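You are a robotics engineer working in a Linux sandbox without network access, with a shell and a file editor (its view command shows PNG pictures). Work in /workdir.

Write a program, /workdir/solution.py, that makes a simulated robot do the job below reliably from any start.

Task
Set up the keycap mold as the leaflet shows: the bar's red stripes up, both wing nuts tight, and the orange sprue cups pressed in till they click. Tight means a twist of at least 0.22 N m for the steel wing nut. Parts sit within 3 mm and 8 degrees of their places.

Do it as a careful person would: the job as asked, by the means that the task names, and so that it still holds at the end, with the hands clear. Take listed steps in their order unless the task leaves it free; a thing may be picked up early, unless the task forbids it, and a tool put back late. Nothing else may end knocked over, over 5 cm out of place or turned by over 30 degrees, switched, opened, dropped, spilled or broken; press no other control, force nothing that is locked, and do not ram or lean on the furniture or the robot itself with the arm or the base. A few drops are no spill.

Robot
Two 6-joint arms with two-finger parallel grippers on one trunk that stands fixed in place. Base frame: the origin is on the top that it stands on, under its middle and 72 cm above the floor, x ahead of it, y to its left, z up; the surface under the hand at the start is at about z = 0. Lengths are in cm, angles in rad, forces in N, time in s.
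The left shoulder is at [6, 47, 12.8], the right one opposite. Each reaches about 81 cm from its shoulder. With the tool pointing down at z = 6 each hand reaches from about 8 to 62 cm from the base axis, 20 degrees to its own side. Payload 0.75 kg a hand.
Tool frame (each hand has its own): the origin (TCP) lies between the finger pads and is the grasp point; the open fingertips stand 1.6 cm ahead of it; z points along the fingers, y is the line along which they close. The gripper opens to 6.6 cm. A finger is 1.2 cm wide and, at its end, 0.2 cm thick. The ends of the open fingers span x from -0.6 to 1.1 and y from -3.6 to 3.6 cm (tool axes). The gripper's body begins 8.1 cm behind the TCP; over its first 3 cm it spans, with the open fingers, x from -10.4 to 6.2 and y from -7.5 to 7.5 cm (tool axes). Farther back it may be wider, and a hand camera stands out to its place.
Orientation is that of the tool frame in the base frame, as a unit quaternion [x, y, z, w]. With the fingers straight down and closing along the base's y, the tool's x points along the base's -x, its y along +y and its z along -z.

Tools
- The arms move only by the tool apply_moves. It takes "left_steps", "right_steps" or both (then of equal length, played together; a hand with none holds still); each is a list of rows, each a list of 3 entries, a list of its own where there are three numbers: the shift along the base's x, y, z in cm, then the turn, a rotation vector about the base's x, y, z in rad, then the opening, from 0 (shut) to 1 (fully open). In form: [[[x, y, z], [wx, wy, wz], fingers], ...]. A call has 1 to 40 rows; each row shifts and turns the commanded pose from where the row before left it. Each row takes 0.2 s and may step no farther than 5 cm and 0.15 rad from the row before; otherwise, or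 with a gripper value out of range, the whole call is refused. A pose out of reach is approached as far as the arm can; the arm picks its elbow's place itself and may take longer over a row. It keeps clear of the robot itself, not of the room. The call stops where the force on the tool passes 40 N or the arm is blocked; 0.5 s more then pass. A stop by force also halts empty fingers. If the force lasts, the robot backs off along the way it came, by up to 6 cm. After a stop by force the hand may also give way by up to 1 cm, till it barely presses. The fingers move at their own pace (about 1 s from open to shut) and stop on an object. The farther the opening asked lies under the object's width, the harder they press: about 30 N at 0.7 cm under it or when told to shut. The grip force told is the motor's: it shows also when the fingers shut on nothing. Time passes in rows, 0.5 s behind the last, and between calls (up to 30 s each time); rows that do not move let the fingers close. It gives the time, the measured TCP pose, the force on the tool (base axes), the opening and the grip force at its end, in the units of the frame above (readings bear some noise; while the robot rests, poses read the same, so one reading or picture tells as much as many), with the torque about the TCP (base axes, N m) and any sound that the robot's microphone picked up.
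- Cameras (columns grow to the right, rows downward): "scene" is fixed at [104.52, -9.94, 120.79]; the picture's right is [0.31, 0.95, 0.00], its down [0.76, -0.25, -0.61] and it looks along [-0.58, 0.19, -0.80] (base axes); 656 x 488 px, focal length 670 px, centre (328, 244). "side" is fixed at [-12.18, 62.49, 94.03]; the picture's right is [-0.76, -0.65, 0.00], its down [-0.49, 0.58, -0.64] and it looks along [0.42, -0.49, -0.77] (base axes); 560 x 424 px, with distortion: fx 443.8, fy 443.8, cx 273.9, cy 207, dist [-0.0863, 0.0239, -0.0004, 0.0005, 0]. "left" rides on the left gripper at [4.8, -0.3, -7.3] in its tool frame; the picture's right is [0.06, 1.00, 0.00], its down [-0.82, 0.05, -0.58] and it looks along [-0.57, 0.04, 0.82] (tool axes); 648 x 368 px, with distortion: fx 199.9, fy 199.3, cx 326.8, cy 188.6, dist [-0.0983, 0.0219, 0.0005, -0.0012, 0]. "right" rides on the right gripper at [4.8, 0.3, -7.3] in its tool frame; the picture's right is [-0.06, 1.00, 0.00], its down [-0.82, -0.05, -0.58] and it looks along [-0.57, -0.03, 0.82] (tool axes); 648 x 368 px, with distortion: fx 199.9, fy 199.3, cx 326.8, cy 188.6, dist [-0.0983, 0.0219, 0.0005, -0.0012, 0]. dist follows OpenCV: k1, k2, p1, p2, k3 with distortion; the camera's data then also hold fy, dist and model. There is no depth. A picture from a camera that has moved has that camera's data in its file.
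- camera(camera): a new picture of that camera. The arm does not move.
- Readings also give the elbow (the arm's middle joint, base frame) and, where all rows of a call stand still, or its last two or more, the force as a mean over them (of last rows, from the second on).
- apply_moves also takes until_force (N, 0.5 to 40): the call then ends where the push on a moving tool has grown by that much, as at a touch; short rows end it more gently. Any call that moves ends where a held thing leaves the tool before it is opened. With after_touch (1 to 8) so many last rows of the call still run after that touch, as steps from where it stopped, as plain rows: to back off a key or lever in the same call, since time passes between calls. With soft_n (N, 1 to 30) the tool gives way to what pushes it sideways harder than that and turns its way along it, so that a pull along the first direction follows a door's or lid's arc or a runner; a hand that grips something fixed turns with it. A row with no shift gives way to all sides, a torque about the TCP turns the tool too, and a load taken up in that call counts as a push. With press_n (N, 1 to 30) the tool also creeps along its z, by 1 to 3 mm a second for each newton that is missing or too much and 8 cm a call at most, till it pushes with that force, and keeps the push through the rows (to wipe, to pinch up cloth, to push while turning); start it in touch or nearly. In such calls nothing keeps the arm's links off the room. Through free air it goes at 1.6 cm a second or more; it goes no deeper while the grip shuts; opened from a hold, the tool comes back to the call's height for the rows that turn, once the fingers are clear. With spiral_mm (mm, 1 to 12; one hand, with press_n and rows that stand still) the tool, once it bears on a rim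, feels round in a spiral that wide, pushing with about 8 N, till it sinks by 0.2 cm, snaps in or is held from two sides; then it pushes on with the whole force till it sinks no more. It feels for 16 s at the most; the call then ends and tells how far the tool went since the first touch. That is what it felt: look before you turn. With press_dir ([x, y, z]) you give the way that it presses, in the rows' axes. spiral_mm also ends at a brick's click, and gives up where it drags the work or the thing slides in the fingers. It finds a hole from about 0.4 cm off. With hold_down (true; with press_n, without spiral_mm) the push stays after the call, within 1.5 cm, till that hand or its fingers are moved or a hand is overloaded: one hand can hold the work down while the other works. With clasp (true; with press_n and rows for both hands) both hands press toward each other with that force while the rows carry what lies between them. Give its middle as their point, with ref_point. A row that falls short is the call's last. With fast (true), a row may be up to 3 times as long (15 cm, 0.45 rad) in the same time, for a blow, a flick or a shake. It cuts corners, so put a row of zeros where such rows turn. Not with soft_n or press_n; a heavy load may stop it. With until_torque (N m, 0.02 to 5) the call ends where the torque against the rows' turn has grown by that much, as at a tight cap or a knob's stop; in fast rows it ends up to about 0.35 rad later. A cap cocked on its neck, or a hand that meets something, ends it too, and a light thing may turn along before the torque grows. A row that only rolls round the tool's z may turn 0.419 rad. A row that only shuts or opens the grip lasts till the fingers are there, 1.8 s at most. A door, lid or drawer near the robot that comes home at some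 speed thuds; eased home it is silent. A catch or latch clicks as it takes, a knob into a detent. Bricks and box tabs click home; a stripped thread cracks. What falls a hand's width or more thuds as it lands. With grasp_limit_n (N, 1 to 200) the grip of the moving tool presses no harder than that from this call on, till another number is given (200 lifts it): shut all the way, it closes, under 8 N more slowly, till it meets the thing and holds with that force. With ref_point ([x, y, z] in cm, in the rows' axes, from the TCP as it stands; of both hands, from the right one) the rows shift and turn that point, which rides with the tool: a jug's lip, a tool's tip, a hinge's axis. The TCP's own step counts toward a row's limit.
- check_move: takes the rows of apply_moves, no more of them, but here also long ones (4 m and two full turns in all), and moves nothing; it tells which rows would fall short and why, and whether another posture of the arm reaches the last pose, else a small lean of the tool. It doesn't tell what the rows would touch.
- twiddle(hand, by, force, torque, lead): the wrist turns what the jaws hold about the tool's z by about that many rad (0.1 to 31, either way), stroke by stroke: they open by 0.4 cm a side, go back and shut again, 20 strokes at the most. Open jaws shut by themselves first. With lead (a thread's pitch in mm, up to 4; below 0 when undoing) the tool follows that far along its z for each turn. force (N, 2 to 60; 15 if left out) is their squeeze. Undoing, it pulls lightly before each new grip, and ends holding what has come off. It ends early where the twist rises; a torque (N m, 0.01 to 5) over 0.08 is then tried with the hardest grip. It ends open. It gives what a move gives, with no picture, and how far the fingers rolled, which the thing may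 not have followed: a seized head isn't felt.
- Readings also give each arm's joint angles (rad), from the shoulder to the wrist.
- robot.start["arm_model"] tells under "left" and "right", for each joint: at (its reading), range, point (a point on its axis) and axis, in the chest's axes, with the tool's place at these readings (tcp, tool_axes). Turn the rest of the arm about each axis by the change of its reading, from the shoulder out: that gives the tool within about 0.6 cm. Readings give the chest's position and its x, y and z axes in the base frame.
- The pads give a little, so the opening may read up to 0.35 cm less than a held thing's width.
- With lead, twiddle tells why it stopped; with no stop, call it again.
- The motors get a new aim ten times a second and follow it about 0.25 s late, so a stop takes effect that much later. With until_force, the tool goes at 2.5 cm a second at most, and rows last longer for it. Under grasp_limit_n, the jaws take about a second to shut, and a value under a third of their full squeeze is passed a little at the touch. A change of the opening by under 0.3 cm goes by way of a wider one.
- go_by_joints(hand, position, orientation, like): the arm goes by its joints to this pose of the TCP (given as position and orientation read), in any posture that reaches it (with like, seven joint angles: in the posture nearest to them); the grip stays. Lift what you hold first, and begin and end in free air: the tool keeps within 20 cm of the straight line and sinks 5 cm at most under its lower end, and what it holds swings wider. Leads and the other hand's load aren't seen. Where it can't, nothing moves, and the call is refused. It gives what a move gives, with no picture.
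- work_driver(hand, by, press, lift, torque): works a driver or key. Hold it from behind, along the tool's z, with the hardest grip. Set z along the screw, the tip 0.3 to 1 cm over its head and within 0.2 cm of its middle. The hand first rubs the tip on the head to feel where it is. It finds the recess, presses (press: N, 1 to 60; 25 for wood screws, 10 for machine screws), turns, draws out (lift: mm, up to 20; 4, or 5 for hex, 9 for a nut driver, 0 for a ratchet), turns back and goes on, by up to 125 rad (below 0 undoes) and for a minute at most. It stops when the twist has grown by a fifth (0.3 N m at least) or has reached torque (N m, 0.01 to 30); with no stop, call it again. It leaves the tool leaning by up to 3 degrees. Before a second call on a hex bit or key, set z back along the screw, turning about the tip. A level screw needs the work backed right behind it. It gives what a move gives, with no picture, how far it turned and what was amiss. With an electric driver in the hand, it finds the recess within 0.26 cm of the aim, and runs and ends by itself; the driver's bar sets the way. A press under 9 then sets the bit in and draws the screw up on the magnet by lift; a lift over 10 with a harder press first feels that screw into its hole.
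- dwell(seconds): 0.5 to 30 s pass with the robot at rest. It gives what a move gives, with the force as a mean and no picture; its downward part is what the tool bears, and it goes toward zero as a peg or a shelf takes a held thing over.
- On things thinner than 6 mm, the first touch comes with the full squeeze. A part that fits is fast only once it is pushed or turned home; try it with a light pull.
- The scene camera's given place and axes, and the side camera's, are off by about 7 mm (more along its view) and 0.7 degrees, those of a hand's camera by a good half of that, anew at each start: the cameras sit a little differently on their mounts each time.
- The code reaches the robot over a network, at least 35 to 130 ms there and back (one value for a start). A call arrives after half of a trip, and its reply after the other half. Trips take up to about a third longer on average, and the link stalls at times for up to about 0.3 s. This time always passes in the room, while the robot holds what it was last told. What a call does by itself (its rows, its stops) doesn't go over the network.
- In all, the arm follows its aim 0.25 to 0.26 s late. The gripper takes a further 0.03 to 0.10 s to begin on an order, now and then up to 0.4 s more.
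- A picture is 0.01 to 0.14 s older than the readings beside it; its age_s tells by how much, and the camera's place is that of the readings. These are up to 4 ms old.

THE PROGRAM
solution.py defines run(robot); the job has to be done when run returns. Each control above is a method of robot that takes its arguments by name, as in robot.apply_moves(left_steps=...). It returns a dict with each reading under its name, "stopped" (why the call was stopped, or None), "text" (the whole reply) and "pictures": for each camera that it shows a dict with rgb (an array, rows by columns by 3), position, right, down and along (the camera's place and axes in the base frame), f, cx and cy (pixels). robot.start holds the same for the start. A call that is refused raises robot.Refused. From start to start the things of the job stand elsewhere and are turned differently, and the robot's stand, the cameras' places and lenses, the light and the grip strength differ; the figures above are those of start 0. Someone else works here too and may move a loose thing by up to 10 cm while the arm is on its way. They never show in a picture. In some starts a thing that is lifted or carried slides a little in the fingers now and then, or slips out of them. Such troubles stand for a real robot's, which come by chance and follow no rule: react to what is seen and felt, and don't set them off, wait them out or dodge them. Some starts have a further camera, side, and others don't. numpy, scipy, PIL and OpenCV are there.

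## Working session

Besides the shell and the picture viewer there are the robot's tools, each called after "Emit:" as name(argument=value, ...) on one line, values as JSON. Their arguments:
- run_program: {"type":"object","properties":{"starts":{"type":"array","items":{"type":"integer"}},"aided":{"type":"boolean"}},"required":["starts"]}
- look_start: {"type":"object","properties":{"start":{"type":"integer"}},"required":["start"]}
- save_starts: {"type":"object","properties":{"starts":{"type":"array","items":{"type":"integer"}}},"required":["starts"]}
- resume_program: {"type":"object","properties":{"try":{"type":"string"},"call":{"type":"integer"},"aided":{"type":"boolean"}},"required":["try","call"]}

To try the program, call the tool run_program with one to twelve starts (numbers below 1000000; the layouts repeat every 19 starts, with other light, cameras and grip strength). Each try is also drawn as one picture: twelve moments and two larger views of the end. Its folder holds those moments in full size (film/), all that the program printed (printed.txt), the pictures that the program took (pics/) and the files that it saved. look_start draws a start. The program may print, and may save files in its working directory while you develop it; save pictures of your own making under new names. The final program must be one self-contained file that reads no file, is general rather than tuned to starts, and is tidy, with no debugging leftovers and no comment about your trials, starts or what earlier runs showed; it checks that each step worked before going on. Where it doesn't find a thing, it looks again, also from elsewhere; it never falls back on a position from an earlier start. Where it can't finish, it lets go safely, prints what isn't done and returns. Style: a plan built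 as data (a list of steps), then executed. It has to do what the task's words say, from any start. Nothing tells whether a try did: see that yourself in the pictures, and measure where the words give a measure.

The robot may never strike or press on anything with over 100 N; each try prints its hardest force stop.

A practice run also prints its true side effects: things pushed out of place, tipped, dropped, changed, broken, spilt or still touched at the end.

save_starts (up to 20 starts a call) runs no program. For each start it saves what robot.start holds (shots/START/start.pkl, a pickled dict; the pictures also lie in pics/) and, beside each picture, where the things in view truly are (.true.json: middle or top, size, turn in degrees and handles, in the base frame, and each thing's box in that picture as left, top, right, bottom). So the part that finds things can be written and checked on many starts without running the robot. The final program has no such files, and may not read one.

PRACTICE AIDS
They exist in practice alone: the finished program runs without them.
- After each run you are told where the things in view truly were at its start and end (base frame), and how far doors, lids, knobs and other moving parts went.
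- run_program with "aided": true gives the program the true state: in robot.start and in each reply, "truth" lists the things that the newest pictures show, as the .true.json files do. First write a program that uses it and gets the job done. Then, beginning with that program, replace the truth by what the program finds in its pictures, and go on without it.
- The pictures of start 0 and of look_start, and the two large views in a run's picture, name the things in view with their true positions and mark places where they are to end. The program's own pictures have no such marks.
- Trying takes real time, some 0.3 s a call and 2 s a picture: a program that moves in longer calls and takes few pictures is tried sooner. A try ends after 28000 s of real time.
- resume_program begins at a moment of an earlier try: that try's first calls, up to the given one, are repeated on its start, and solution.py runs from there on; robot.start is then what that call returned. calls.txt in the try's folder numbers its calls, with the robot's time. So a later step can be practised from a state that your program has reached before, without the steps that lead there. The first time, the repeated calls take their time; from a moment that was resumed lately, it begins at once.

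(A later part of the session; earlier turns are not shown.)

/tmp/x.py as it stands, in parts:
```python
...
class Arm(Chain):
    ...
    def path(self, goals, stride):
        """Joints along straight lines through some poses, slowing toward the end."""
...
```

View /workdir/chk045.png

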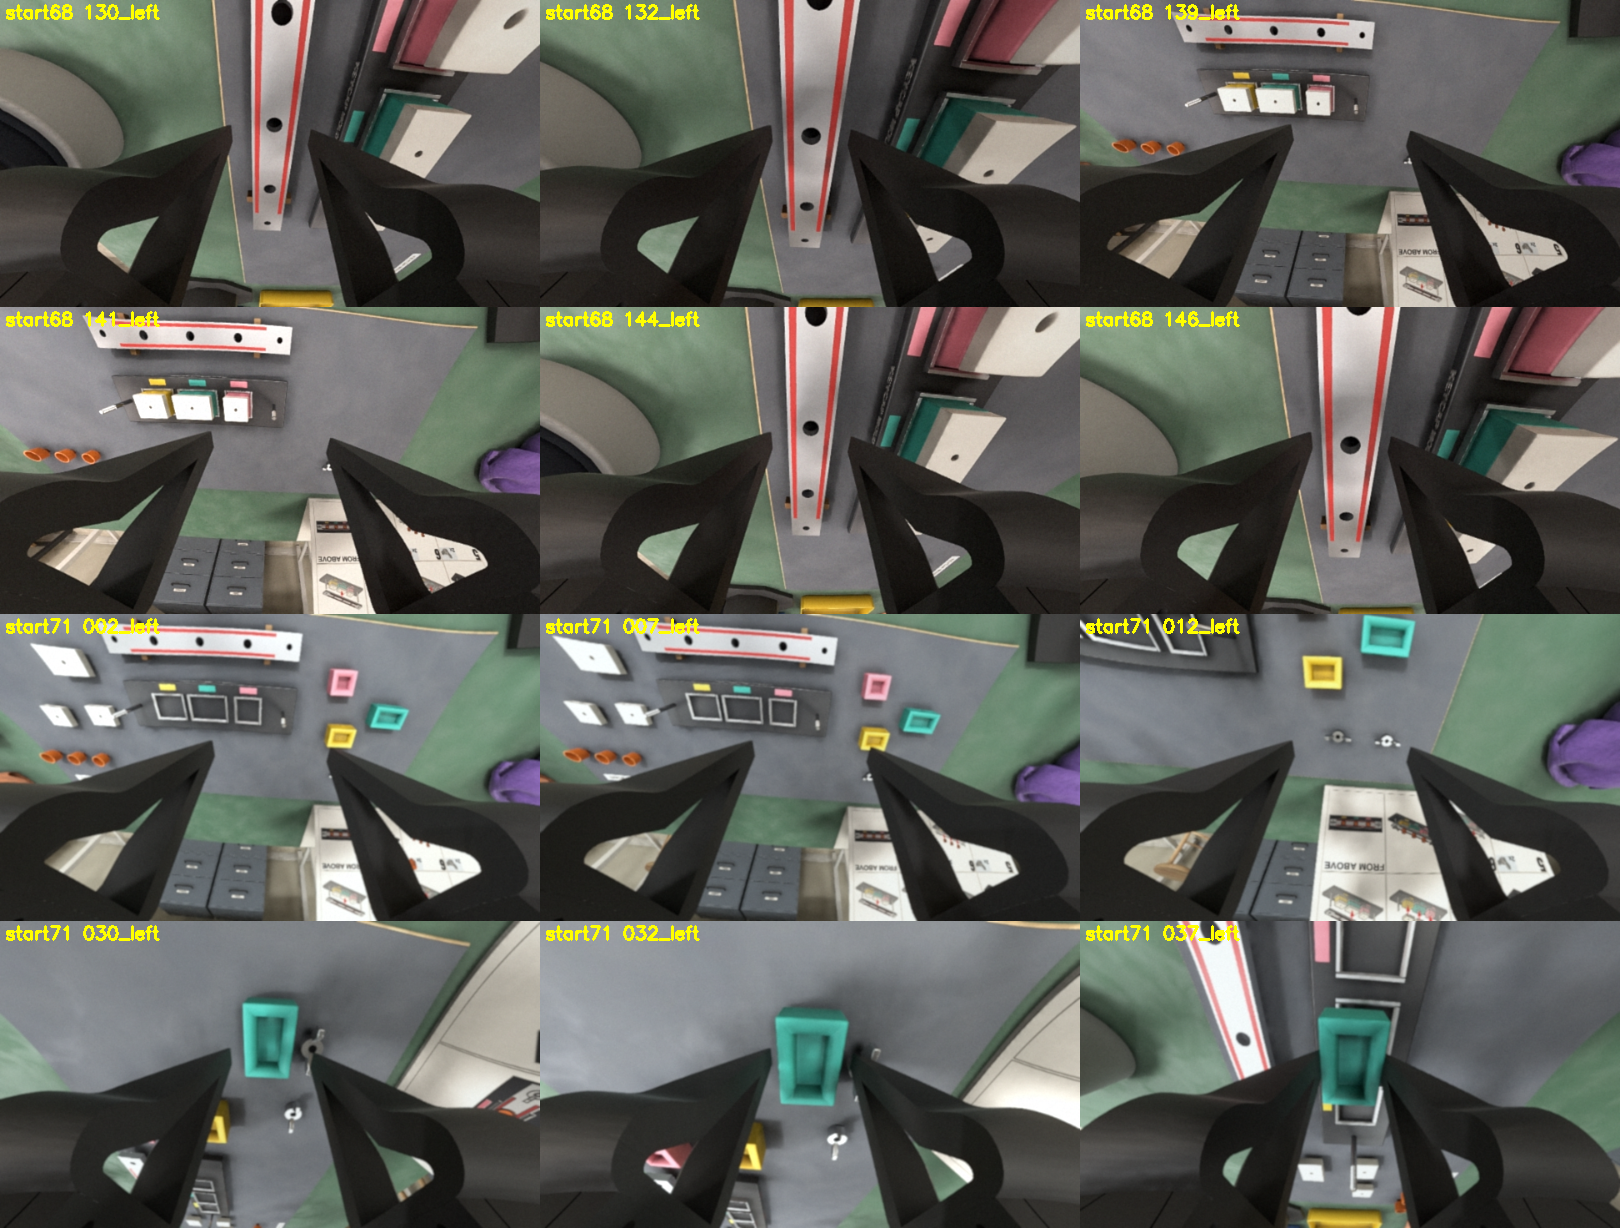

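Emit:
run_program(starts=[78,79,80,81,82,83,84,85,86,87,88,89])

```text
start 78: the program ran to its end; ended at 790 s after 653 calls; force stops 0; side effects: none; picture: runs/046_start78/film.png
truly, at the start (base frame, cm): pink mold block middle [22.2, 20.5, 2.0], turned -86.0 degrees; small mold core middle [29.7, -25.5, 1.7], turned -93.0 degrees; teal mold block middle [26.2, 29.0, 2.0], turned -89.0 degrees; large mold core middle [21.7, -18.5, 1.7], turned -89.0 degrees; yellow mold block middle [30.2, 22.5, 2.0], turned -87.0 degrees; medium mold core middle [29.2, -17.5, 1.7], turned -91.0 degrees; mold clamp bar middle [18.7, 1.5, 2.3], turned -90.0 degrees; steel wing nut middle [38.2, 24.5, 1.9], turned -90.0 degrees; steel wing nut middle [38.2, 31.5, 1.9], turned -90.0 degrees; sprue cup middle [38.2, -22.5, 2.0], turned -90.0 degrees; sprue cup middle [38.2, -27.8, 2.0], turned -90.0 degrees; sprue cup middle [38.2, -33.1, 2.0], turned -90.0 degrees; mold clamp base middle [27.2, 1.5, 4.3], turned -90.0 degrees; keycap mold board middle [30.7, 1.5, 1.0], turned -90.0 degrees; yellow tray middle [27.2, -50.5, 1.5], turned -90.0 degrees
truly, at the end (base frame, cm): pink mold block middle [27.3, 7.5, 3.2], turned -90.0 degrees; small mold core middle [27.3, 7.5, 4.5], turned -90.0 degrees; teal mold block middle [27.2, 1.5, 3.2], turned -90.0 degrees; large mold core middle [27.2, 1.6, 4.5], turned -90.0 degrees; yellow mold block middle [27.2, -4.5, 3.2], turned -90.0 degrees; medium mold core middle [27.2, -4.5, 4.5], turned -90.0 degrees; mold clamp bar middle [27.2, 1.5, 5.7], turned -90.0 degrees; steel wing nut middle [27.3, 12.7, 7.0], turned 115.0 degrees; steel wing nut middle [27.1, -9.7, 7.0], turned -155.0 degrees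; sprue cup middle [27.2, 7.5, 6.5], turned -17.0 degrees; sprue cup middle [27.2, 1.5, 6.5], turned -86.0 degrees; sprue cup middle [27.1, -4.5, 6.5], turned -112.0 degrees; yellow tray middle [27.2, -50.5, 1.5], turned -90.0 degrees; keycap mold leaflet middle [58.7, 43.4, 13.3], turned -89.0 degrees; mold clamp base middle [27.2, 1.5, 4.3], turned -90.0 degrees; keycap mold board middle [30.7, 1.5, 1.0], turned -90.0 degrees
Trying to put in the wing nut 1: the wing nut 1 is not where it was
The mold is set up.

start 79: the program ran to its end; ended at 742 s after 656 calls; force stops 0; side effects: none; picture: runs/046_start79/film.png
truly, at the start (base frame, cm): pink mold block middle [22.2, 20.5, 2.0], turned -86.0 degrees; small mold core middle [29.7, -25.5, 1.7], turned -93.0 degrees; teal mold block middle [26.2, 29.0, 2.0], turned -89.0 degrees; large mold core middle [21.7, -18.5, 1.7], turned -89.0 degrees; yellow mold block middle [30.2, 22.5, 2.0], turned -87.0 degrees; medium mold core middle [29.2, -17.5, 1.7], turned -91.0 degrees; mold clamp bar middle [18.7, 1.5, 2.3], turned -90.0 degrees; steel wing nut middle [38.2, 24.5, 1.9], turned -90.0 degrees; steel wing nut middle [38.2, 31.5, 1.9], turned -90.0 degrees; sprue cup middle [38.2, -22.5, 2.0], turned -90.0 degrees; sprue cup middle [38.2, -27.8, 2.0], turned -90.0 degrees; sprue cup middle [38.2, -33.1, 2.0], turned -90.0 degrees; mold clamp base middle [27.2, 1.5, 4.3], turned -90.0 degrees; keycap mold board middle [30.7, 1.5, 1.0], turned -90.0 degrees; yellow tray middle [27.2, -50.5, 1.5], turned -90.0 degrees; keycap mold leaflet middle [58.8, 43.5, 13.3], turned -90.0 degrees
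truly, at the end (base frame, cm): pink mold block middle [27.2, 7.5, 3.2], turned -90.0 degrees; small mold core middle [27.3, 7.5, 4.5], turned -90.0 degrees; teal mold block middle [27.2, 1.5, 3.2], turned -90.0 degrees; large mold core middle [27.2, 1.5, 4.5], turned -90.0 degrees; yellow mold block middle [27.2, -4.5, 3.2], turned -90.0 degrees; medium mold core middle [27.2, -4.4, 4.5], turned -90.0 degrees; mold clamp bar middle [27.2, 1.5, 5.7], turned -90.0 degrees; steel wing nut middle [27.2, -9.7, 7.0], turned -159.0 degrees; steel wing nut middle [27.3, 12.7, 7.0], turned 115.0 degrees; sprue cup middle [27.2, 7.5, 6.5], turned -19.0 degrees; sprue cup middle [27.2, 1.5, 6.5], turned -115.0 degrees; sprue cup middle [27.2, -4.5, 6.5], turned -95.0 degrees; yellow tray middle [27.2, -50.5, 1.5], turned -90.0 degrees; keycap mold leaflet middle [58.8, 43.5, 13.3], turned -90.0 degrees; mold clamp base middle [27.2, 1.5, 4.3], turned -90.0 degrees; keycap mold board middle [30.7, 1.5, 1.0], turned -90.0 degrees
The mold is set up.

start 80: the program ran to its end; ended at 826 s after 687 calls; force stops 0; side effects: none; picture: runs/046_start80/film.png
truly, at the start (base frame, cm): pink mold block middle [22.2, 20.5, 2.0], turned -86.0 degrees; small mold core middle [29.7, -25.5, 1.7], turned -93.0 degrees; teal mold block middle [26.2, 29.0, 2.0], turned -89.0 degrees; large mold core middle [21.7, -18.5, 1.7], turned -89.0 degrees; yellow mold block middle [30.2, 22.5, 2.0], turned -87.0 degrees; medium mold core middle [29.2, -17.5, 1.7], turned -91.0 degrees; mold clamp bar middle [18.7, 1.5, 2.3], turned -90.0 degrees; steel wing nut middle [38.2, 24.5, 1.9], turned -90.0 degrees; steel wing nut middle [38.2, 31.5, 1.9], turned -90.0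 degrees; sprue cup middle [38.2, -22.5, 2.0], turned -90.0 degrees; sprue cup middle [38.2, -27.8, 2.0], turned -90.0 degrees; sprue cup middle [38.2, -33.1, 2.0], turned -90.0 degrees; mold clamp base middle [27.2, 1.5, 4.3], turned -90.0 degrees; keycap mold board middle [30.7, 1.5, 1.0], turned -90.0 degrees; yellow tray middle [27.2, -50.5, 1.5], turned -90.0 degrees; keycap mold leaflet middle [58.6, 41.6, 13.3], turned -90.0 degrees
truly, at the end (base frame, cm): pink mold block middle [27.3, 7.5, 3.2], turned -90.0 degrees; small mold core middle [27.2, 7.4, 4.5], turned -90.0 degrees; teal mold block middle [27.2, 1.6, 3.2], turned -90.0 degrees; large mold core middle [27.2, 1.6, 4.5], turned -90.0 degrees; yellow mold block middle [27.2, -4.5, 3.2], turned -90.0 degrees; medium mold core middle [27.2, -4.5, 4.5], turned -90.0 degrees; mold clamp bar middle [27.1, 1.5, 5.7], turned -90.0 degrees; steel wing nut middle [27.3, 12.7, 7.0], turned 121.0 degrees; steel wing nut middle [27.1, -9.7, 7.0], turned 178.0 degrees; sprue cup middle [27.2, 7.5, 6.5], turned -75.0 degrees; sprue cup middle [27.1, 1.5, 6.5], turned -75.0 degrees; sprue cup middle [27.1, -4.5, 6.5], turned -106.0 degrees; yellow tray middle [27.2, -50.5, 1.5], turned -90.0 degrees; keycap mold leaflet middle [58.6, 41.6, 13.3], turned -90.0 degrees; mold clamp base middle [27.2, 1.5, 4.3], turned -90.0 degrees; keycap mold board middle [30.7, 1.5, 1.0], turned -90.0 degrees
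The mold is set up.

start 81: the program ran to its end; ended at 750 s after 643 calls; force stops 0; side effects: none; picture: runs/046_start81/film.png
truly, at the start (base frame, cm): pink mold block middle [22.2, 20.5, 2.0], turned -86.0 degrees; small mold core middle [29.7, -25.5, 1.7], turned -93.0 degrees; teal mold block middle [26.2, 29.0, 2.0], turned -89.0 degrees; large mold core middle [21.7, -18.5, 1.7], turned -89.0 degrees; yellow mold block middle [30.2, 22.5, 2.0], turned -87.0 degrees; medium mold core middle [29.2, -17.5, 1.7], turned -91.0 degrees; mold clamp bar middle [18.7, 1.5, 2.3], turned -90.0 degrees; steel wing nut middle [38.2, 24.5, 1.9], turned -90.0 degrees; steel wing nut middle [38.2, 31.5, 1.9], turned -90.0 degrees; sprue cup middle [38.2, -22.5, 2.0], turned -90.0 degrees; sprue cup middle [38.2, -27.8, 2.0], turned -90.0 degrees; sprue cup middle [38.2, -33.1, 2.0], turned -90.0 degrees; mold clamp base middle [27.2, 1.5, 4.3], turned -90.0 degrees; keycap mold board middle [30.7, 1.5, 1.0], turned -90.0 degrees; yellow tray middle [27.2, -50.5, 1.5], turned -90.0 degrees; keycap mold leaflet middle [58.4, 43.6, 13.3], turned -89.0 degrees
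truly, at the end (base frame, cm): pink mold block middle [27.2, 7.5, 3.2], turned -90.0 degrees; small mold core middle [27.1, 7.4, 4.5], turned -90.0 degrees; teal mold block middle [27.2, 1.5, 3.2], turned -90.0 degrees; large mold core middle [27.2, 1.5, 4.5], turned -90.0 degrees; yellow mold block middle [27.1, -4.5, 3.2], turned -90.0 degrees; medium mold core middle [27.1, -4.5, 4.5], turned -90.0 degrees; mold clamp bar middle [27.2, 1.4, 5.7], turned -90.0 degrees; steel wing nut middle [27.1, -9.7, 7.0], turned -169.0 degrees; steel wing nut middle [27.2, 12.7, 7.0], turned 119.0 degrees; sprue cup middle [27.2, -4.6, 6.5], turned -110.0 degrees; sprue cup middle [27.2, 7.4, 6.5], turned -18.0 degrees; sprue cup middle [27.2, 1.4, 6.5], turned -103.0 degrees; yellow tray middle [27.2, -50.5, 1.5], turned -90.0 degrees; keycap mold leaflet middle [58.4, 43.6, 13.3], turned -89.0 degrees; mold clamp base middle [27.2, 1.5, 4.3], turned -90.0 degrees; keycap mold board middle [30.7, 1.5, 1.0], turned -90.0 degrees
Trying to find the parts and set up the mold: the left hand's camera does not find the clamp base
The mold is set up.

start 82: the program ran to its end; ended at 795 s after 671 calls; force stops 0; side effects: none; picture: runs/046_start82/film.png
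truly, at the start (base frame, cm): pink mold block middle [22.2, 20.5, 2.0], turned -86.0 degrees; small mold core middle [29.7, -25.5, 1.7], turned -93.0 degrees; teal mold block middle [26.2, 29.0, 2.0], turned -89.0 degrees; large mold core middle [21.7, -18.5, 1.7], turned -89.0 degrees; yellow mold block middle [30.2, 22.5, 2.0], turned -87.0 degrees; medium mold core middle [29.2, -17.5, 1.7], turned -91.0 degrees; mold clamp bar middle [18.7, 1.5, 2.3], turned -90.0 degrees; steel wing nut middle [38.2, 24.5, 1.9], turned -90.0 degrees; steel wing nut middle [38.2, 31.5, 1.9], turned -90.0 degrees; sprue cup middle [38.2, -22.5, 2.0], turned -90.0 degrees; sprue cup middle [38.2, -27.8, 2.0], turned -90.0 degrees; sprue cup middle [38.2, -33.1, 2.0], turned -90.0 degrees; mold clamp base middle [27.2, 1.5, 4.3], turned -90.0 degrees; keycap mold board middle [30.7, 1.5, 1.0], turned -90.0 degrees; keycap mold leaflet middle [58.1, 40.0, 13.3], turned -90.0 degrees; yellow tray middle [27.2, -50.5, 1.5], turned -90.0 degrees
truly, at the end (base frame, cm): pink mold block middle [27.2, 7.5, 3.2], turned -90.0 degrees; small mold core middle [27.2, 7.5, 4.5], turned -90.0 degrees; teal mold block middle [27.2, 1.5, 3.2], turned -90.0 degrees; large mold core middle [27.2, 1.5, 4.5], turned -90.0 degrees; yellow mold block middle [27.2, -4.5, 3.2], turned -90.0 degrees; medium mold core middle [27.2, -4.4, 4.5], turned -90.0 degrees; mold clamp bar middle [27.2, 1.4, 5.7], turned -90.0 degrees; steel wing nut middle [27.1, -9.7, 7.0], turned 176.0 degrees; steel wing nut middle [27.3, 12.7, 7.0], turned 119.0 degrees; sprue cup middle [27.2, 7.4, 6.5], turned -21.0 degrees; sprue cup middle [27.2, 1.4, 6.5], turned -85.0 degrees; sprue cup middle [27.2, -4.6,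 6.5], turned -99.0 degrees; yellow tray middle [27.2, -50.5, 1.5], turned -90.0 degrees; keycap mold leaflet middle [58.1, 40.0, 13.3], turned -90.0 degrees; mold clamp base middle [27.2, 1.5, 4.3], turned -90.0 degrees; keycap mold board middle [30.7, 1.5, 1.0], turned -90.0 degrees
The mold is set up.

start 83: the program ran to its end; ended at 830 s after 675 calls; force stops 0; side effects: none; picture: runs/046_start83/film.png
truly, at the start (base frame, cm): pink mold block middle [22.2, 20.5, 2.0], turned -86.0 degrees; small mold core middle [29.7, -25.5, 1.7], turned -93.0 degrees; teal mold block middle [26.2, 29.0, 2.0], turned -89.0 degrees; large mold core middle [21.7, -18.5, 1.7], turned -89.0 degrees; yellow mold block middle [30.2, 22.5, 2.0], turned -87.0 degrees; medium mold core middle [29.2, -17.5, 1.7], turned -91.0 degrees; mold clamp bar middle [18.7, 1.5, 2.3], turned -90.0 degrees; steel wing nut middle [38.2, 24.5, 1.9], turned -90.0 degrees; steel wing nut middle [38.2, 31.5, 1.9], turned -90.0 degrees; sprue cup middle [38.2, -22.5, 2.0], turned -90.0 degrees; sprue cup middle [38.2, -27.8, 2.0], turned -90.0 degrees; sprue cup middle [38.2, -33.1, 2.0], turned -90.0 degrees; mold clamp base middle [27.2, 1.5, 4.3], turned -90.0 degrees; keycap mold board middle [30.7, 1.5, 1.0], turned -90.0 degrees; yellow tray middle [27.2, -50.5, 1.5], turned -90.0 degrees; orange sock middle [47.6, -62.6, 0.4], its own corners (two of the hem, then the upper outer ends) [[40.8, -75.5, 0.5], [53.8, -64.8, 0.5], [50.3, -47.6, 0.6], [44.8, -49.1, 0.7]], the middle of its top edge [46.5, -65.2, 0.1], 100% lying open
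truly, at the end (base frame, cm): pink mold block middle [27.2, 7.5, 3.2], turned -90.0 degrees; small mold core middle [27.2, 7.4, 4.5], turned -90.0 degrees; teal mold block middle [27.2, 1.6, 3.2], turned -90.0 degrees; large mold core middle [27.1, 1.5, 4.5], turned -90.0 degrees; yellow mold block middle [27.2, -4.4, 3.2], turned -90.0 degrees; medium mold core middle [27.1, -4.5, 4.5], turned -90.0 degrees; mold clamp bar middle [27.2, 1.4, 5.7], turned -90.0 degrees; steel wing nut middle [27.3, 12.7, 7.0], turned 120.0 degrees; steel wing nut middle [27.2, -9.7, 7.0], turned -165.0 degrees; sprue cup middle [27.2, -4.6, 6.5], turned -105.0 degrees; sprue cup middle [27.2, 7.4, 6.5], turned -32.0 degrees; sprue cup middle [27.2, 1.4, 6.5], turned -79.0 degrees; yellow tray middle [27.2, -50.5, 1.5], turned -90.0 degrees; mold clamp base middle [27.2, 1.5, 4.3], turned -90.0 degrees; keycap mold leaflet middle [58.8, 45.6, 13.3], turned -90.0 degrees; keycap mold board middle [30.7, 1.5, 1.0], turned -90.0 degrees
Trying to put in the pink block: the pink block is not where it was
The mold is set up.

start 84: the program ran to its end; ended at 763 s after 661 calls; force stops 0; side effects: none; picture: runs/046_start84/film.png
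truly, at the start (base frame, cm): pink mold block middle [22.2, 20.5, 2.0], turned -86.0 degrees; small mold core middle [29.7, -25.5, 1.7], turned -93.0 degrees; teal mold block middle [26.2, 29.0, 2.0], turned -89.0 degrees; large mold core middle [21.7, -18.5, 1.7], turned -89.0 degrees; yellow mold block middle [30.2, 22.5, 2.0], turned -87.0 degrees; medium mold core middle [29.2, -17.5, 1.7], turned -91.0 degrees; mold clamp bar middle [18.7, 1.5, 2.3], turned -90.0 degrees; steel wing nut middle [38.2, 24.5, 1.9], turned -90.0 degrees; steel wing nut middle [38.2, 31.5, 1.9], turned -90.0 degrees; sprue cup middle [38.2, -22.5, 2.0], turned -90.0 degrees; sprue cup middle [38.2, -27.8, 2.0], turned -90.0 degrees; sprue cup middle [38.2, -33.1, 2.0], turned -90.0 degrees; mold clamp base middle [27.2, 1.5, 4.3], turned -90.0 degrees; keycap mold board middle [30.7, 1.5, 1.0], turned -90.0 degrees; yellow tray middle [27.2, -50.5, 1.5], turned -90.0 degrees
truly, at the end (base frame, cm): pink mold block middle [27.2, 7.5, 3.2], turned -90.0 degrees; small mold core middle [27.2, 7.4, 4.5], turned -90.0 degrees; teal mold block middle [27.2, 1.5, 3.2], turned -91.0 degrees; large mold core middle [27.2, 1.4, 4.5], turned -91.0 degrees; yellow mold block middle [27.2, -4.6, 3.2], turned -90.0 degrees; medium mold core middle [27.2, -4.6, 4.5], turned -91.0 degrees; mold clamp bar middle [27.2, 1.4, 5.7], turned -90.0 degrees; steel wing nut middle [27.2, -9.7, 7.0], turned -151.0 degrees; steel wing nut middle [27.2, 12.7, 7.0], turned 120.0 degrees; sprue cup middle [27.2, 7.4, 6.5], turned -35.0 degrees; sprue cup middle [27.2, 1.4, 6.5], turned -106.0 degrees; sprue cup middle [27.2, -4.6, 6.5], turned -101.0 degrees; yellow tray middle [27.2, -50.5, 1.5],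 turned -90.0 degrees; keycap mold leaflet middle [58.6, 45.9, 13.3], turned -89.0 degrees; mold clamp base middle [27.2, 1.5, 4.3], turned -90.0 degrees; keycap mold board middle [30.7, 1.5, 1.0], turned -90.0 degrees
The mold is set up.

start 85: the program ran to its end; ended at 742 s after 652 calls; force stops 0; side effects: none; picture: runs/046_start85/film.png
truly, at the start (base frame, cm): pink mold block middle [22.2, 20.5, 2.0], turned -86.0 degrees; small mold core middle [29.7, -25.5, 1.7], turned -93.0 degrees; teal mold block middle [26.2, 29.0, 2.0], turned -89.0 degrees; large mold core middle [21.7, -18.5, 1.7], turned -89.0 degrees; yellow mold block middle [30.2, 22.5, 2.0], turned -87.0 degrees; medium mold core middle [29.2, -17.5, 1.7], turned -91.0 degrees; mold clamp bar middle [18.7, 1.5, 2.3], turned -90.0 degrees; steel wing nut middle [38.2, 24.5, 1.9], turned -90.0 degrees; steel wing nut middle [38.2, 31.5, 1.9], turned -90.0 degrees; sprue cup middle [38.2, -22.5, 2.0], turned -90.0 degrees; sprue cup middle [38.2, -27.8, 2.0], turned -90.0 degrees; sprue cup middle [38.2, -33.1, 2.0], turned -90.0 degrees; mold clamp base middle [27.2, 1.5, 4.3], turned -90.0 degrees; keycap mold board middle [30.7, 1.5, 1.0], turned -90.0 degrees; yellow tray middle [27.2, -50.5, 1.5], turned -90.0 degrees
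truly, at the end (base frame, cm): pink mold block middle [27.2, 7.6, 3.2], turned -90.0 degrees; small mold core middle [27.2, 7.5, 4.5], turned -90.0 degrees; teal mold block middle [27.2, 1.5, 3.2], turned -90.0 degrees; large mold core middle [27.2, 1.6, 4.5], turned -90.0 degrees; yellow mold block middle [27.2, -4.5, 3.2], turned -90.0 degrees; medium mold core middle [27.2, -4.4, 4.5], turned -90.0 degrees; mold clamp bar middle [27.1, 1.5, 5.7], turned -90.0 degrees; steel wing nut middle [27.1, -9.7, 7.0], turned -164.0 degrees; steel wing nut middle [27.2, 12.7, 7.0], turned 120.0 degrees; sprue cup middle [27.1, -4.5, 6.5], turned -107.0 degrees; sprue cup middle [27.1, 7.5, 6.5], turned -23.0 degrees; sprue cup middle [27.1, 1.5, 6.5], turned -98.0 degrees; yellow tray middle [27.2, -50.5, 1.5], turned -90.0 degrees; keycap mold leaflet middle [58.2, 43.5, 13.3], turned -90.0 degrees; mold clamp base middle [27.2, 1.5, 4.3], turned -90.0 degrees; keycap mold board middle [30.7, 1.5, 1.0], turned -90.0 degrees
The mold is set up.

start 86: the program ran to its end; ended at 758 s after 653 calls; force stops 0; side effects: none; picture: runs/046_start86/film.png
truly, at the start (base frame, cm): pink mold block middle [22.2, 20.5, 2.0], turned -86.0 degrees; small mold core middle [29.7, -25.5, 1.7], turned -93.0 degrees; teal mold block middle [26.2, 29.0, 2.0], turned -89.0 degrees; large mold core middle [21.7, -18.5, 1.7], turned -89.0 degrees; yellow mold block middle [30.2, 22.5, 2.0], turned -87.0 degrees; medium mold core middle [29.2, -17.5, 1.7], turned -91.0 degrees; mold clamp bar middle [18.7, 1.5, 2.3], turned -90.0 degrees; steel wing nut middle [38.2, 24.5, 1.9], turned -90.0 degrees; steel wing nut middle [38.2, 31.5, 1.9], turned -90.0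 degrees; sprue cup middle [38.2, -22.5, 2.0], turned -90.0 degrees; sprue cup middle [38.2, -27.8, 2.0], turned -90.0 degrees; sprue cup middle [38.2, -33.1, 2.0], turned -90.0 degrees; mold clamp base middle [27.2, 1.5, 4.3], turned -90.0 degrees; keycap mold board middle [30.7, 1.5, 1.0], turned -90.0 degrees; yellow tray middle [27.2, -50.5, 1.5], turned -90.0 degrees; orange sock middle [47.6, -62.6, 0.4], its own corners (two of the hem, then the upper outer ends) [[40.8, -75.5, 0.5], [53.8, -64.8, 0.5], [50.3, -47.6, 0.6], [44.8, -49.1, 0.7]], the middle of its top edge [46.5, -65.2, 0.1], 100% lying open
truly, at the end (base frame, cm): pink mold block middle [27.2, 7.5, 3.2], turned -90.0 degrees; small mold core middle [27.2, 7.4, 4.5], turned -90.0 degrees; teal mold block middle [27.2, 1.5, 3.2], turned -90.0 degrees; large mold core middle [27.2, 1.6, 4.5], turned -90.0 degrees; yellow mold block middle [27.2, -4.5, 3.2], turned -90.0 degrees; medium mold core middle [27.2, -4.4, 4.5], turned -90.0 degrees; mold clamp bar middle [27.2, 1.5, 5.7], turned -90.0 degrees; steel wing nut middle [27.2, -9.7, 7.0], turned -162.0 degrees; steel wing nut middle [27.2, 12.7, 7.0], turned 120.0 degrees; sprue cup middle [27.2, 7.5, 6.5], turned -11.0 degrees; sprue cup middle [27.2, 1.5, 6.5], turned -84.0 degrees; sprue cup middle [27.2, -4.5, 6.5], turned -95.0 degrees; yellow tray middle [27.2, -50.5, 1.5], turned -90.0 degrees; keycap mold leaflet middle [58.2, 43.5, 13.3], turned -90.0 degrees; mold clamp base middle [27.2, 1.5, 4.3], turned -90.0 degrees; keycap mold board middle [30.7, 1.5, 1.0], turned -90.0 degrees
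Trying to put in the pink block: the pink block is not where it was
The mold is set up.

start 87: the program ran to its end; ended at 733 s after 659 calls; force stops 0; side effects: none; picture: runs/046_start87/film.png
truly, at the start (base frame, cm): pink mold block middle [22.2, 20.5, 2.0], turned -86.0 degrees; small mold core middle [29.7, -25.5, 1.7], turned -93.0 degrees; teal mold block middle [26.2, 29.0, 2.0], turned -89.0 degrees; large mold core middle [21.7, -18.5, 1.7], turned -89.0 degrees; yellow mold block middle [30.2, 22.5, 2.0], turned -87.0 degrees; medium mold core middle [29.2, -17.5, 1.7], turned -91.0 degrees; mold clamp bar middle [18.7, 1.5, 2.3], turned -90.0 degrees; steel wing nut middle [38.2, 24.5, 1.9], turned -90.0 degrees; steel wing nut middle [38.2, 31.5, 1.9], turned -90.0 degrees; sprue cup middle [38.2, -22.5, 2.0], turned -90.0 degrees; sprue cup middle [38.2, -27.8, 2.0], turned -90.0 degrees; sprue cup middle [38.2, -33.1, 2.0], turned -90.0 degrees; mold clamp base middle [27.2, 1.5, 4.3], turned -90.0 degrees; keycap mold board middle [30.7, 1.5, 1.0], turned -90.0 degrees; yellow tray middle [27.2, -50.5, 1.5], turned -90.0 degrees; keycap mold leaflet middle [58.2, 43.5, 13.3], turned -90.0 degrees
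truly, at the end (base frame, cm): pink mold block middle [27.3, 7.5, 3.2], turned -90.0 degrees; small mold core middle [27.2, 7.5, 4.5], turned -90.0 degrees; teal mold block middle [27.2, 1.5, 3.2], turned -90.0 degrees; large mold core middle [27.2, 1.6, 4.5], turned -90.0 degrees; yellow mold block middle [27.1, -4.5, 3.2], turned -90.0 degrees; medium mold core middle [27.1, -4.5, 4.5], turned -91.0 degrees; mold clamp bar middle [27.1, 1.4, 5.7], turned -90.0 degrees; steel wing nut middle [27.2, 12.7, 7.0], turned 119.0 degrees; steel wing nut middle [27.2, -9.7, 7.0], turned -165.0 degrees; sprue cup middle [27.1, -4.6, 6.5], turned -103.0 degrees; sprue cup middle [27.2, 7.4, 6.5], turned -28.0 degrees; sprue cup middle [27.1, 1.4, 6.5], turned -91.0 degrees; yellow tray middle [27.2, -50.5, 1.5], turned -90.0 degrees; keycap mold leaflet middle [58.2, 43.5, 13.3], turned -90.0 degrees; mold clamp base middle [27.2, 1.5, 4.3], turned -90.0 degrees; keycap mold board middle [30.7, 1.5, 1.0], turned -90.0 degrees
The mold is set up.

start 88: the program ran to its end; ended at 796 s after 664 calls; force stops 0; side effects: none; picture: runs/046_start88/film.png
truly, at the start (base frame, cm): pink mold block middle [22.2, 20.5, 2.0], turned -86.0 degrees; small mold core middle [29.7, -25.5, 1.7], turned -93.0 degrees; teal mold block middle [26.2, 29.0, 2.0], turned -89.0 degrees; large mold core middle [21.7, -18.5, 1.7], turned -89.0 degrees; yellow mold block middle [30.2, 22.5, 2.0], turned -87.0 degrees; medium mold core middle [29.2, -17.5, 1.7], turned -91.0 degrees; mold clamp bar middle [18.7, 1.5, 2.3], turned -90.0 degrees; steel wing nut middle [38.2, 24.5, 1.9], turned -90.0 degrees; steel wing nut middle [38.2, 31.5, 1.9], turned -90.0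 degrees; sprue cup middle [38.2, -22.5, 2.0], turned -90.0 degrees; sprue cup middle [38.2, -27.8, 2.0], turned -90.0 degrees; sprue cup middle [38.2, -33.1, 2.0], turned -90.0 degrees; mold clamp base middle [27.2, 1.5, 4.3], turned -90.0 degrees; keycap mold board middle [30.7, 1.5, 1.0], turned -90.0 degrees; yellow tray middle [27.2, -50.5, 1.5], turned -90.0 degrees
truly, at the end (base frame, cm): pink mold block middle [27.2, 7.6, 3.2], turned -90.0 degrees; small mold core middle [27.2, 7.6, 4.5], turned -90.0 degrees; teal mold block middle [27.2, 1.5, 3.2], turned -90.0 degrees; large mold core middle [27.2, 1.5, 4.5], turned -90.0 degrees; yellow mold block middle [27.2, -4.5, 3.2], turned -90.0 degrees; medium mold core middle [27.1, -4.6, 4.5], turned -90.0 degrees; mold clamp bar middle [27.2, 1.5, 5.7], turned -90.0 degrees; steel wing nut middle [27.1, -9.7, 7.0], turned -176.0 degrees; steel wing nut middle [27.2, 12.7, 7.0], turned 123.0 degrees; sprue cup middle [27.2, -4.5, 6.5], turned -106.0 degrees; sprue cup middle [27.2, 7.5, 6.5], turned -21.0 degrees; sprue cup middle [27.2, 1.5, 6.5], turned -90.0 degrees; yellow tray middle [27.2, -50.5, 1.5], turned -90.0 degrees; keycap mold leaflet middle [58.2, 43.5, 13.3], turned -90.0 degrees; mold clamp base middle [27.2, 1.5, 4.3], turned -90.0 degrees; keycap mold board middle [30.7, 1.5, 1.0], turned -90.0 degrees
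The mold is set up.

start 89: the program ran to its end; ended at 784 s after 674 calls; force stops 0; side effects: none; picture: runs/046_start89/film.png
truly, at the start (base frame, cm): pink mold block middle [22.2, 20.5, 2.0], turned -86.0 degrees; small mold core middle [29.7, -25.5, 1.7], turned -93.0 degrees; teal mold block middle [26.2, 29.0, 2.0], turned -89.0 degrees; large mold core middle [21.7, -18.5, 1.7], turned -89.0 degrees; yellow mold block middle [30.2, 22.5, 2.0], turned -87.0 degrees; medium mold core middle [29.2, -17.5, 1.7], turned -91.0 degrees; mold clamp bar middle [18.7, 1.5, 2.3], turned -90.0 degrees; steel wing nut middle [38.2, 24.5, 1.9], turned -90.0 degrees; steel wing nut middle [38.2, 31.5, 1.9], turned -90.0 degrees; sprue cup middle [38.2, -22.5, 2.0], turned -90.0 degrees; sprue cup middle [38.2, -27.8, 2.0], turned -90.0 degrees; sprue cup middle [38.2, -33.1, 2.0], turned -90.0 degrees; mold clamp base middle [27.2, 1.5, 4.3], turned -90.0 degrees; keycap mold board middle [30.7, 1.5, 1.0], turned -90.0 degrees; yellow tray middle [27.2, -50.5, 1.5], turned -90.0 degrees; keycap mold leaflet middle [58.2, 43.5, 13.3], turned -90.0 degrees
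truly, at the end (base frame, cm): pink mold block middle [27.2, 7.4, 3.2], turned -90.0 degrees; small mold core middle [27.2, 7.4, 4.5], turned -90.0 degrees; teal mold block middle [27.2, 1.5, 3.2], turned -90.0 degrees; large mold core middle [27.2, 1.6, 4.5], turned -90.0 degrees; yellow mold block middle [27.2, -4.5, 3.2], turned -90.0 degrees; medium mold core middle [27.2, -4.6, 4.5], turned -90.0 degrees; mold clamp bar middle [27.2, 1.5, 5.7], turned -90.0 degrees; steel wing nut middle [27.2, -9.7, 7.0], turned -161.0 degrees; steel wing nut middle [27.3, 12.7, 7.0], turned 119.0 degrees; sprue cup middle [27.2, 7.5, 6.5], turned -15.0 degrees; sprue cup middle [27.1, -4.5, 6.5], turned -75.0 degrees; sprue cup middle [27.2, 1.5, 6.5], turned -93.0 degrees; yellow tray middle [27.2, -50.5, 1.5], turned -90.0 degrees; keycap mold leaflet middle [58.2, 43.5, 13.3], turned -90.0 degrees; mold clamp base middle [27.2, 1.5, 4.3], turned -90.0 degrees; keycap mold board middle [30.7, 1.5, 1.0], turned -90.0 degrees
The mold is set up.
```

```bash
cd /workdir && ls runs/046_start81/pics | grep png | head -24 | tr '\n' ' '; cat dev.py; ls *.py | tr '\n' ' '; cat runs/046_start81/pics/002_left.json; python3 - <<'E'
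import cv2,glob,numpy as np,os
fs=sorted(glob.glob('runs/046_start81/pics/*_left.png'))[1:13]
ims=[]
for f in fs:
    im=cv2.resize(cv2.imread(f),(540,307)); cv2.putText(im,os.path.basename(f),(5,18),0,0.6,(0,255,255),2); ims.append(im)
cv2.imwrite('chk046.png',np.vstack([np.hstack(ims[i:i+3]) for i in range(0,12,3)]))
E
```

```text
000_left.png 000_right.png 000_scene.png 000_side.png 002_left.png 004_left.png 007_left.png 009_left.png 012_left.png 014_left.png 017_left.png 019_left.png 022_right.png 024_left.png 026_right.png 029_left.png 032_right.png 035_left.png 037_right.png 040_left.png 042_right.png 045_left.png 049_right.png 051_left.png 

# ======== development harness ========
import pickle as _pk, time as _tm, os as _os, traceback as _tb
np.set_printoptions(precision=3, suppress=True, linewidth=200)
_LOG = []; _FOL = []; _D = {'n': 0}
class _Robot:
    def __init__(s, r): s._r = r; s.start = r.start; s.Refused = r.Refused
    def __getattr__(s, n):
        def call(**k):
            r = getattr(s._r, n)(**k); _D['n'] += 1
            _LOG.append((n, k, {a: b for a, b in r.items() if a != 'pictures'}))
            if r.get('t'): _D['t'] = r['t']
            if r.get('truth'): _D['truth'] = r['truth']
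            extra = {a: b for a, b in r.items() if b and not a.startswith(('left', 'right', 'chest', 'stopped ')) and a not in ('t', 'text', 'truth', 'pictures', 'taken')}
            if extra: print('   >>', _D['n'], n, extra)
            return r
        return call
def _overlay(v, bodies, k=2):
    im = cv2.resize(np.clip(v.rgb, 0, 255).astype('uint8'), None, fx=k, fy=k, interpolation=cv2.INTER_CUBIC)
    for b in bodies:
        if not b.known: continue
        T = inv(v.camera.pose) @ b.pose
        col = (0, 255, 0) if getattr(v, 'seen', {}).get(b) else (255, 0, 255)
        for p in v.project(transform(T, v.edges(b, T)[1][:, :3])): cv2.circle(im, tuple((((p + .5) * k - .5) * 16).round().astype(int)), 12, col, -1, cv2.LINE_AA, 4)
    return im
_fit = World.fit
def _fit2(s, view, body):
    f = _fit(s, view, body); view.__dict__.setdefault('fits', {})[body.name] = f.count >= 16 and '%d%s' % (f.support * 100, ('' if f.surprise < 3.5 else '/%.0f' % f.surprise) + ('' if f.good(body.shape.seen) else '!'))
    return f
World.fit = _fit2
_look = Job.look
def _short(n): return n[6:] if 'clamp' in n else ''.join(w[:2] for w in n.split() if w not in ('for', 'the'))
def _look2(s, arm, *a, **k):
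    v = _look(s, arm, *a, **k); _D['job'] = s
    cv2.imwrite('ov_%03d.jpg' % _D['n'], _overlay(v, s.world.things)[:600, :, ::-1], [1, 88])
    print('   [%d t%.0f] look' % (_D['n'], _D.get('t', 0)), arm.name[0], ' '.join('%s:%s' % (_short(n), f) for n, f in v.__dict__.get('fits', {}).items() if f))
    return v
Job.look = _look2
_follow = Arm.follow
def _follow2(s, path, gap=None, touching=False, **k):
    b = s.read.copy(); want = np.array(path) - s.error; a0 = s.aim.copy()
    _follow(s, path, gap, touching, **k)
    _FOL.append(dict(h=s.name, n=_D['n'], before=b, want=want, got=s.read.copy(), aim0=a0, touching=touching))
Arm.follow = _follow2
import sys as _sys, types as _ty
_m = _sys.modules['sol'] = _ty.ModuleType('sol')
for _n, _c in list(globals().items()):
    if isinstance(_c, type) and _c.__module__ == Trouble.__module__ and _c is not Trouble and not _n.startswith('_'): _c.__module__ = 'sol'; setattr(_m, _n, _c)
class _P(_pk.Pickler):
    def persistent_id(s, o): return 'robot' if isinstance(o, _Robot) else None
def _load(path, robot):
    u = _pk.Unpickler(open(path, 'rb')); u.persistent_load = lambda k: robot
    return u.load()
def _truth(word):
    return [(t['centre'], t['yaw'], t['tilt']) for t in _D.get('truth', []) if word in t['name']]
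def _p(*a, grip=None, part=None):
    if grip is not None: _D['grip'] = grip
    if part is not None: a += (log_twist(part.local @ _D['grip']).round(2),)
    print('  ', *a)
_execute = Job.execute
def _execute2(s, step):
    print('== STEP', step[0], 'call', _D['n'])
    r = _execute(s, step)
    _P(open('job_%03d.pkl' % _D['n'], 'wb')).dump(s)
    return r
Job.execute = _execute2
_run = run
def run(robot):
    t = _tm.time(); _pk.dump(robot.start, open('start.pkl', 'wb'))
    try: _run(_Robot(robot))
    except Exception: print(_tb.format_exc())
    _pk.dump((_LOG, _FOL), open('dev.pkl', 'wb'))
    print(' ' * globals().get('_PAD', 3000) + 'real %.0f' % (_tm.time() - t))
ba.py bf.py cmdan.py dev.py ed.py exp.py exp2.py exp3.py exp4.py exp5.py exp6.py exp7.py exp_nut.py fol.py kin.py mem.py moved.py mv.py n1.py n10.py n11.py n12.py n13.py n14.py n15.py n16.py n17.py n18.py n19.py n2.py n20.py n21.py n22.py n23.py n24.py n25.py n26.py n27.py n28.py n29.py n3.py n30.py n4.py n5.py n5b.py n6.py n7.py n8.py n9.py nz.py par.py pv.py rep.py slips.py solution.py t1.py t2.py t3.py t4.py t5.py t6.py t7.py t8.py t9.py tb.py tq.py tq2.py tq3.py tq4.py tr.py trk.py tw.py tz.py tz2.py vis.py vw.py {"position": [20.34, 11.63, 28.07], "right": [-0.0613, 0.9981, 0.0025], "down": [0.8191, 0.0488, 0.5715], "along": [0.5704, 0.0371, -0.8206], "f": 199.9, "cx": 326.8, "cy": 188.6, "fy": 199.3, "dist": [-0.0983, 0.0219, 0.0005, -0.0012, 0], "model": "radial", "age_s": 0.045}
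```

View /workdir/chk046.png

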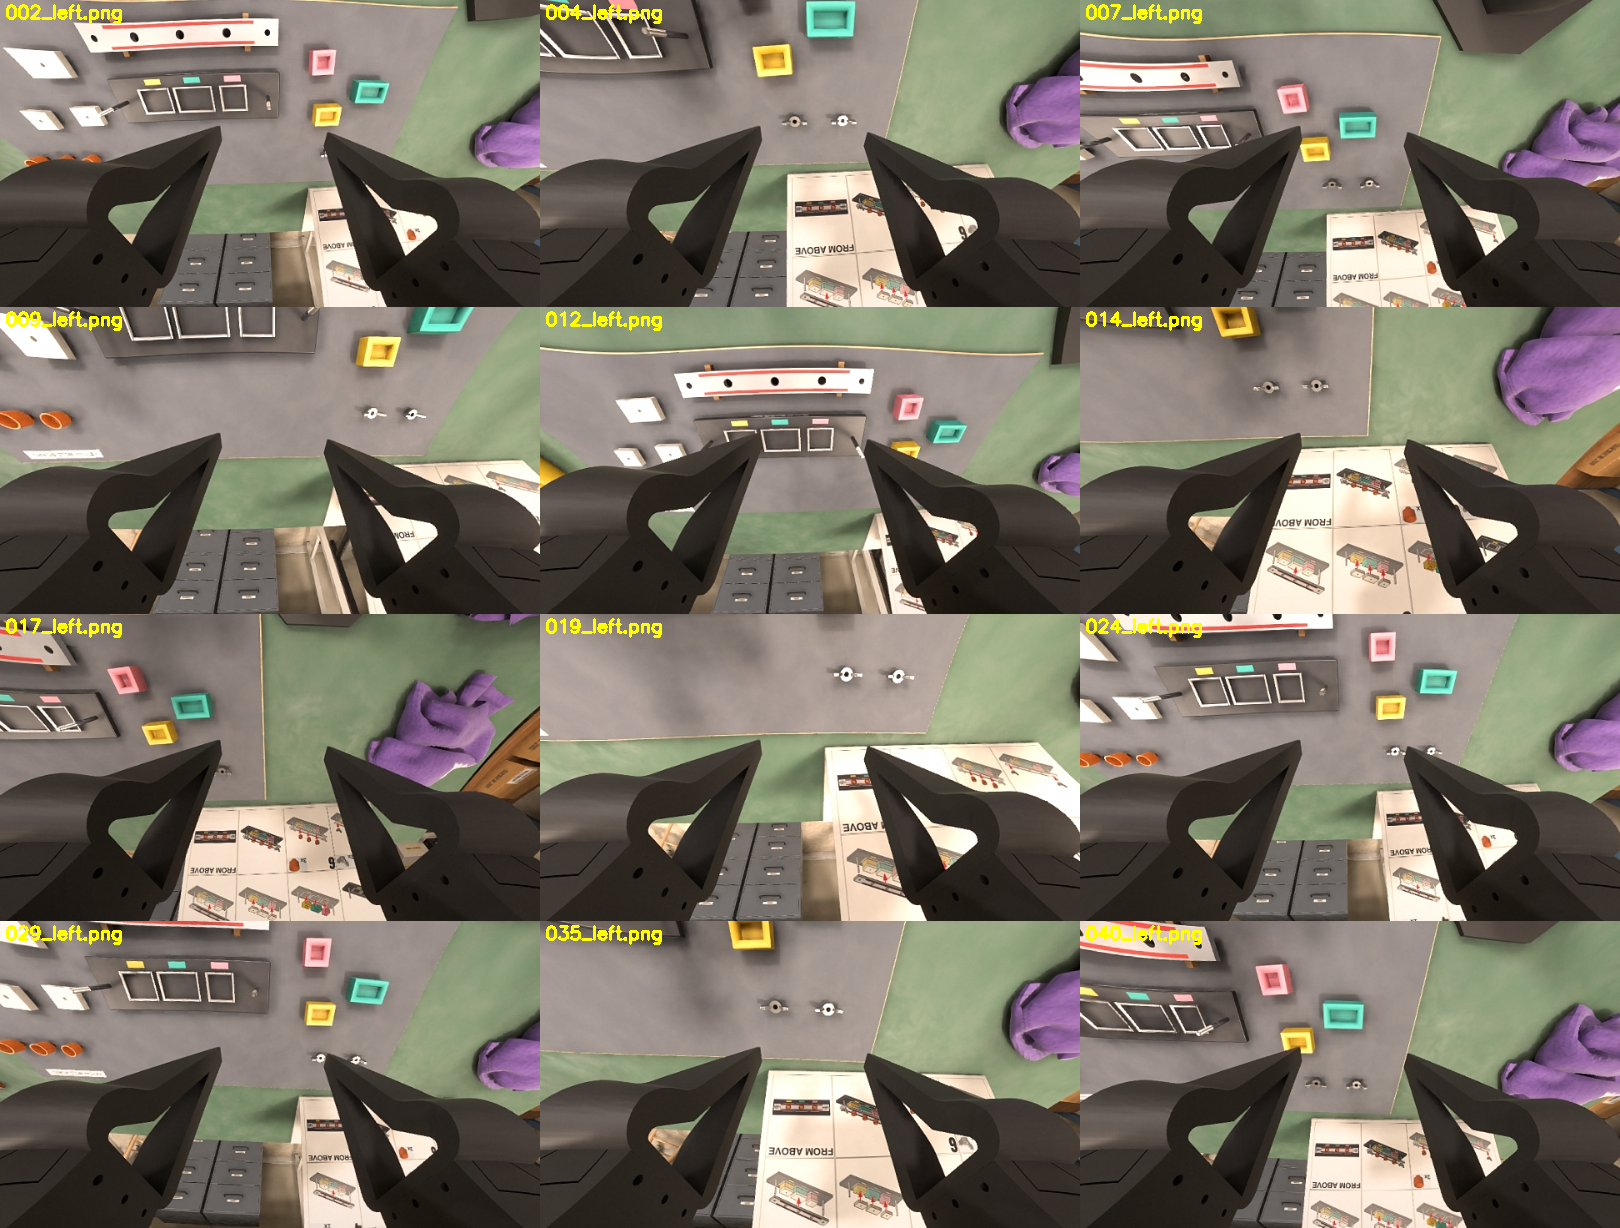

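Emit:
save_starts(starts=[81])

```text
shots/81: start.pkl, pics/000_scene.true.json, pics/000_right.true.json, pics/000_left.true.json, pics/000_side.true.json
```

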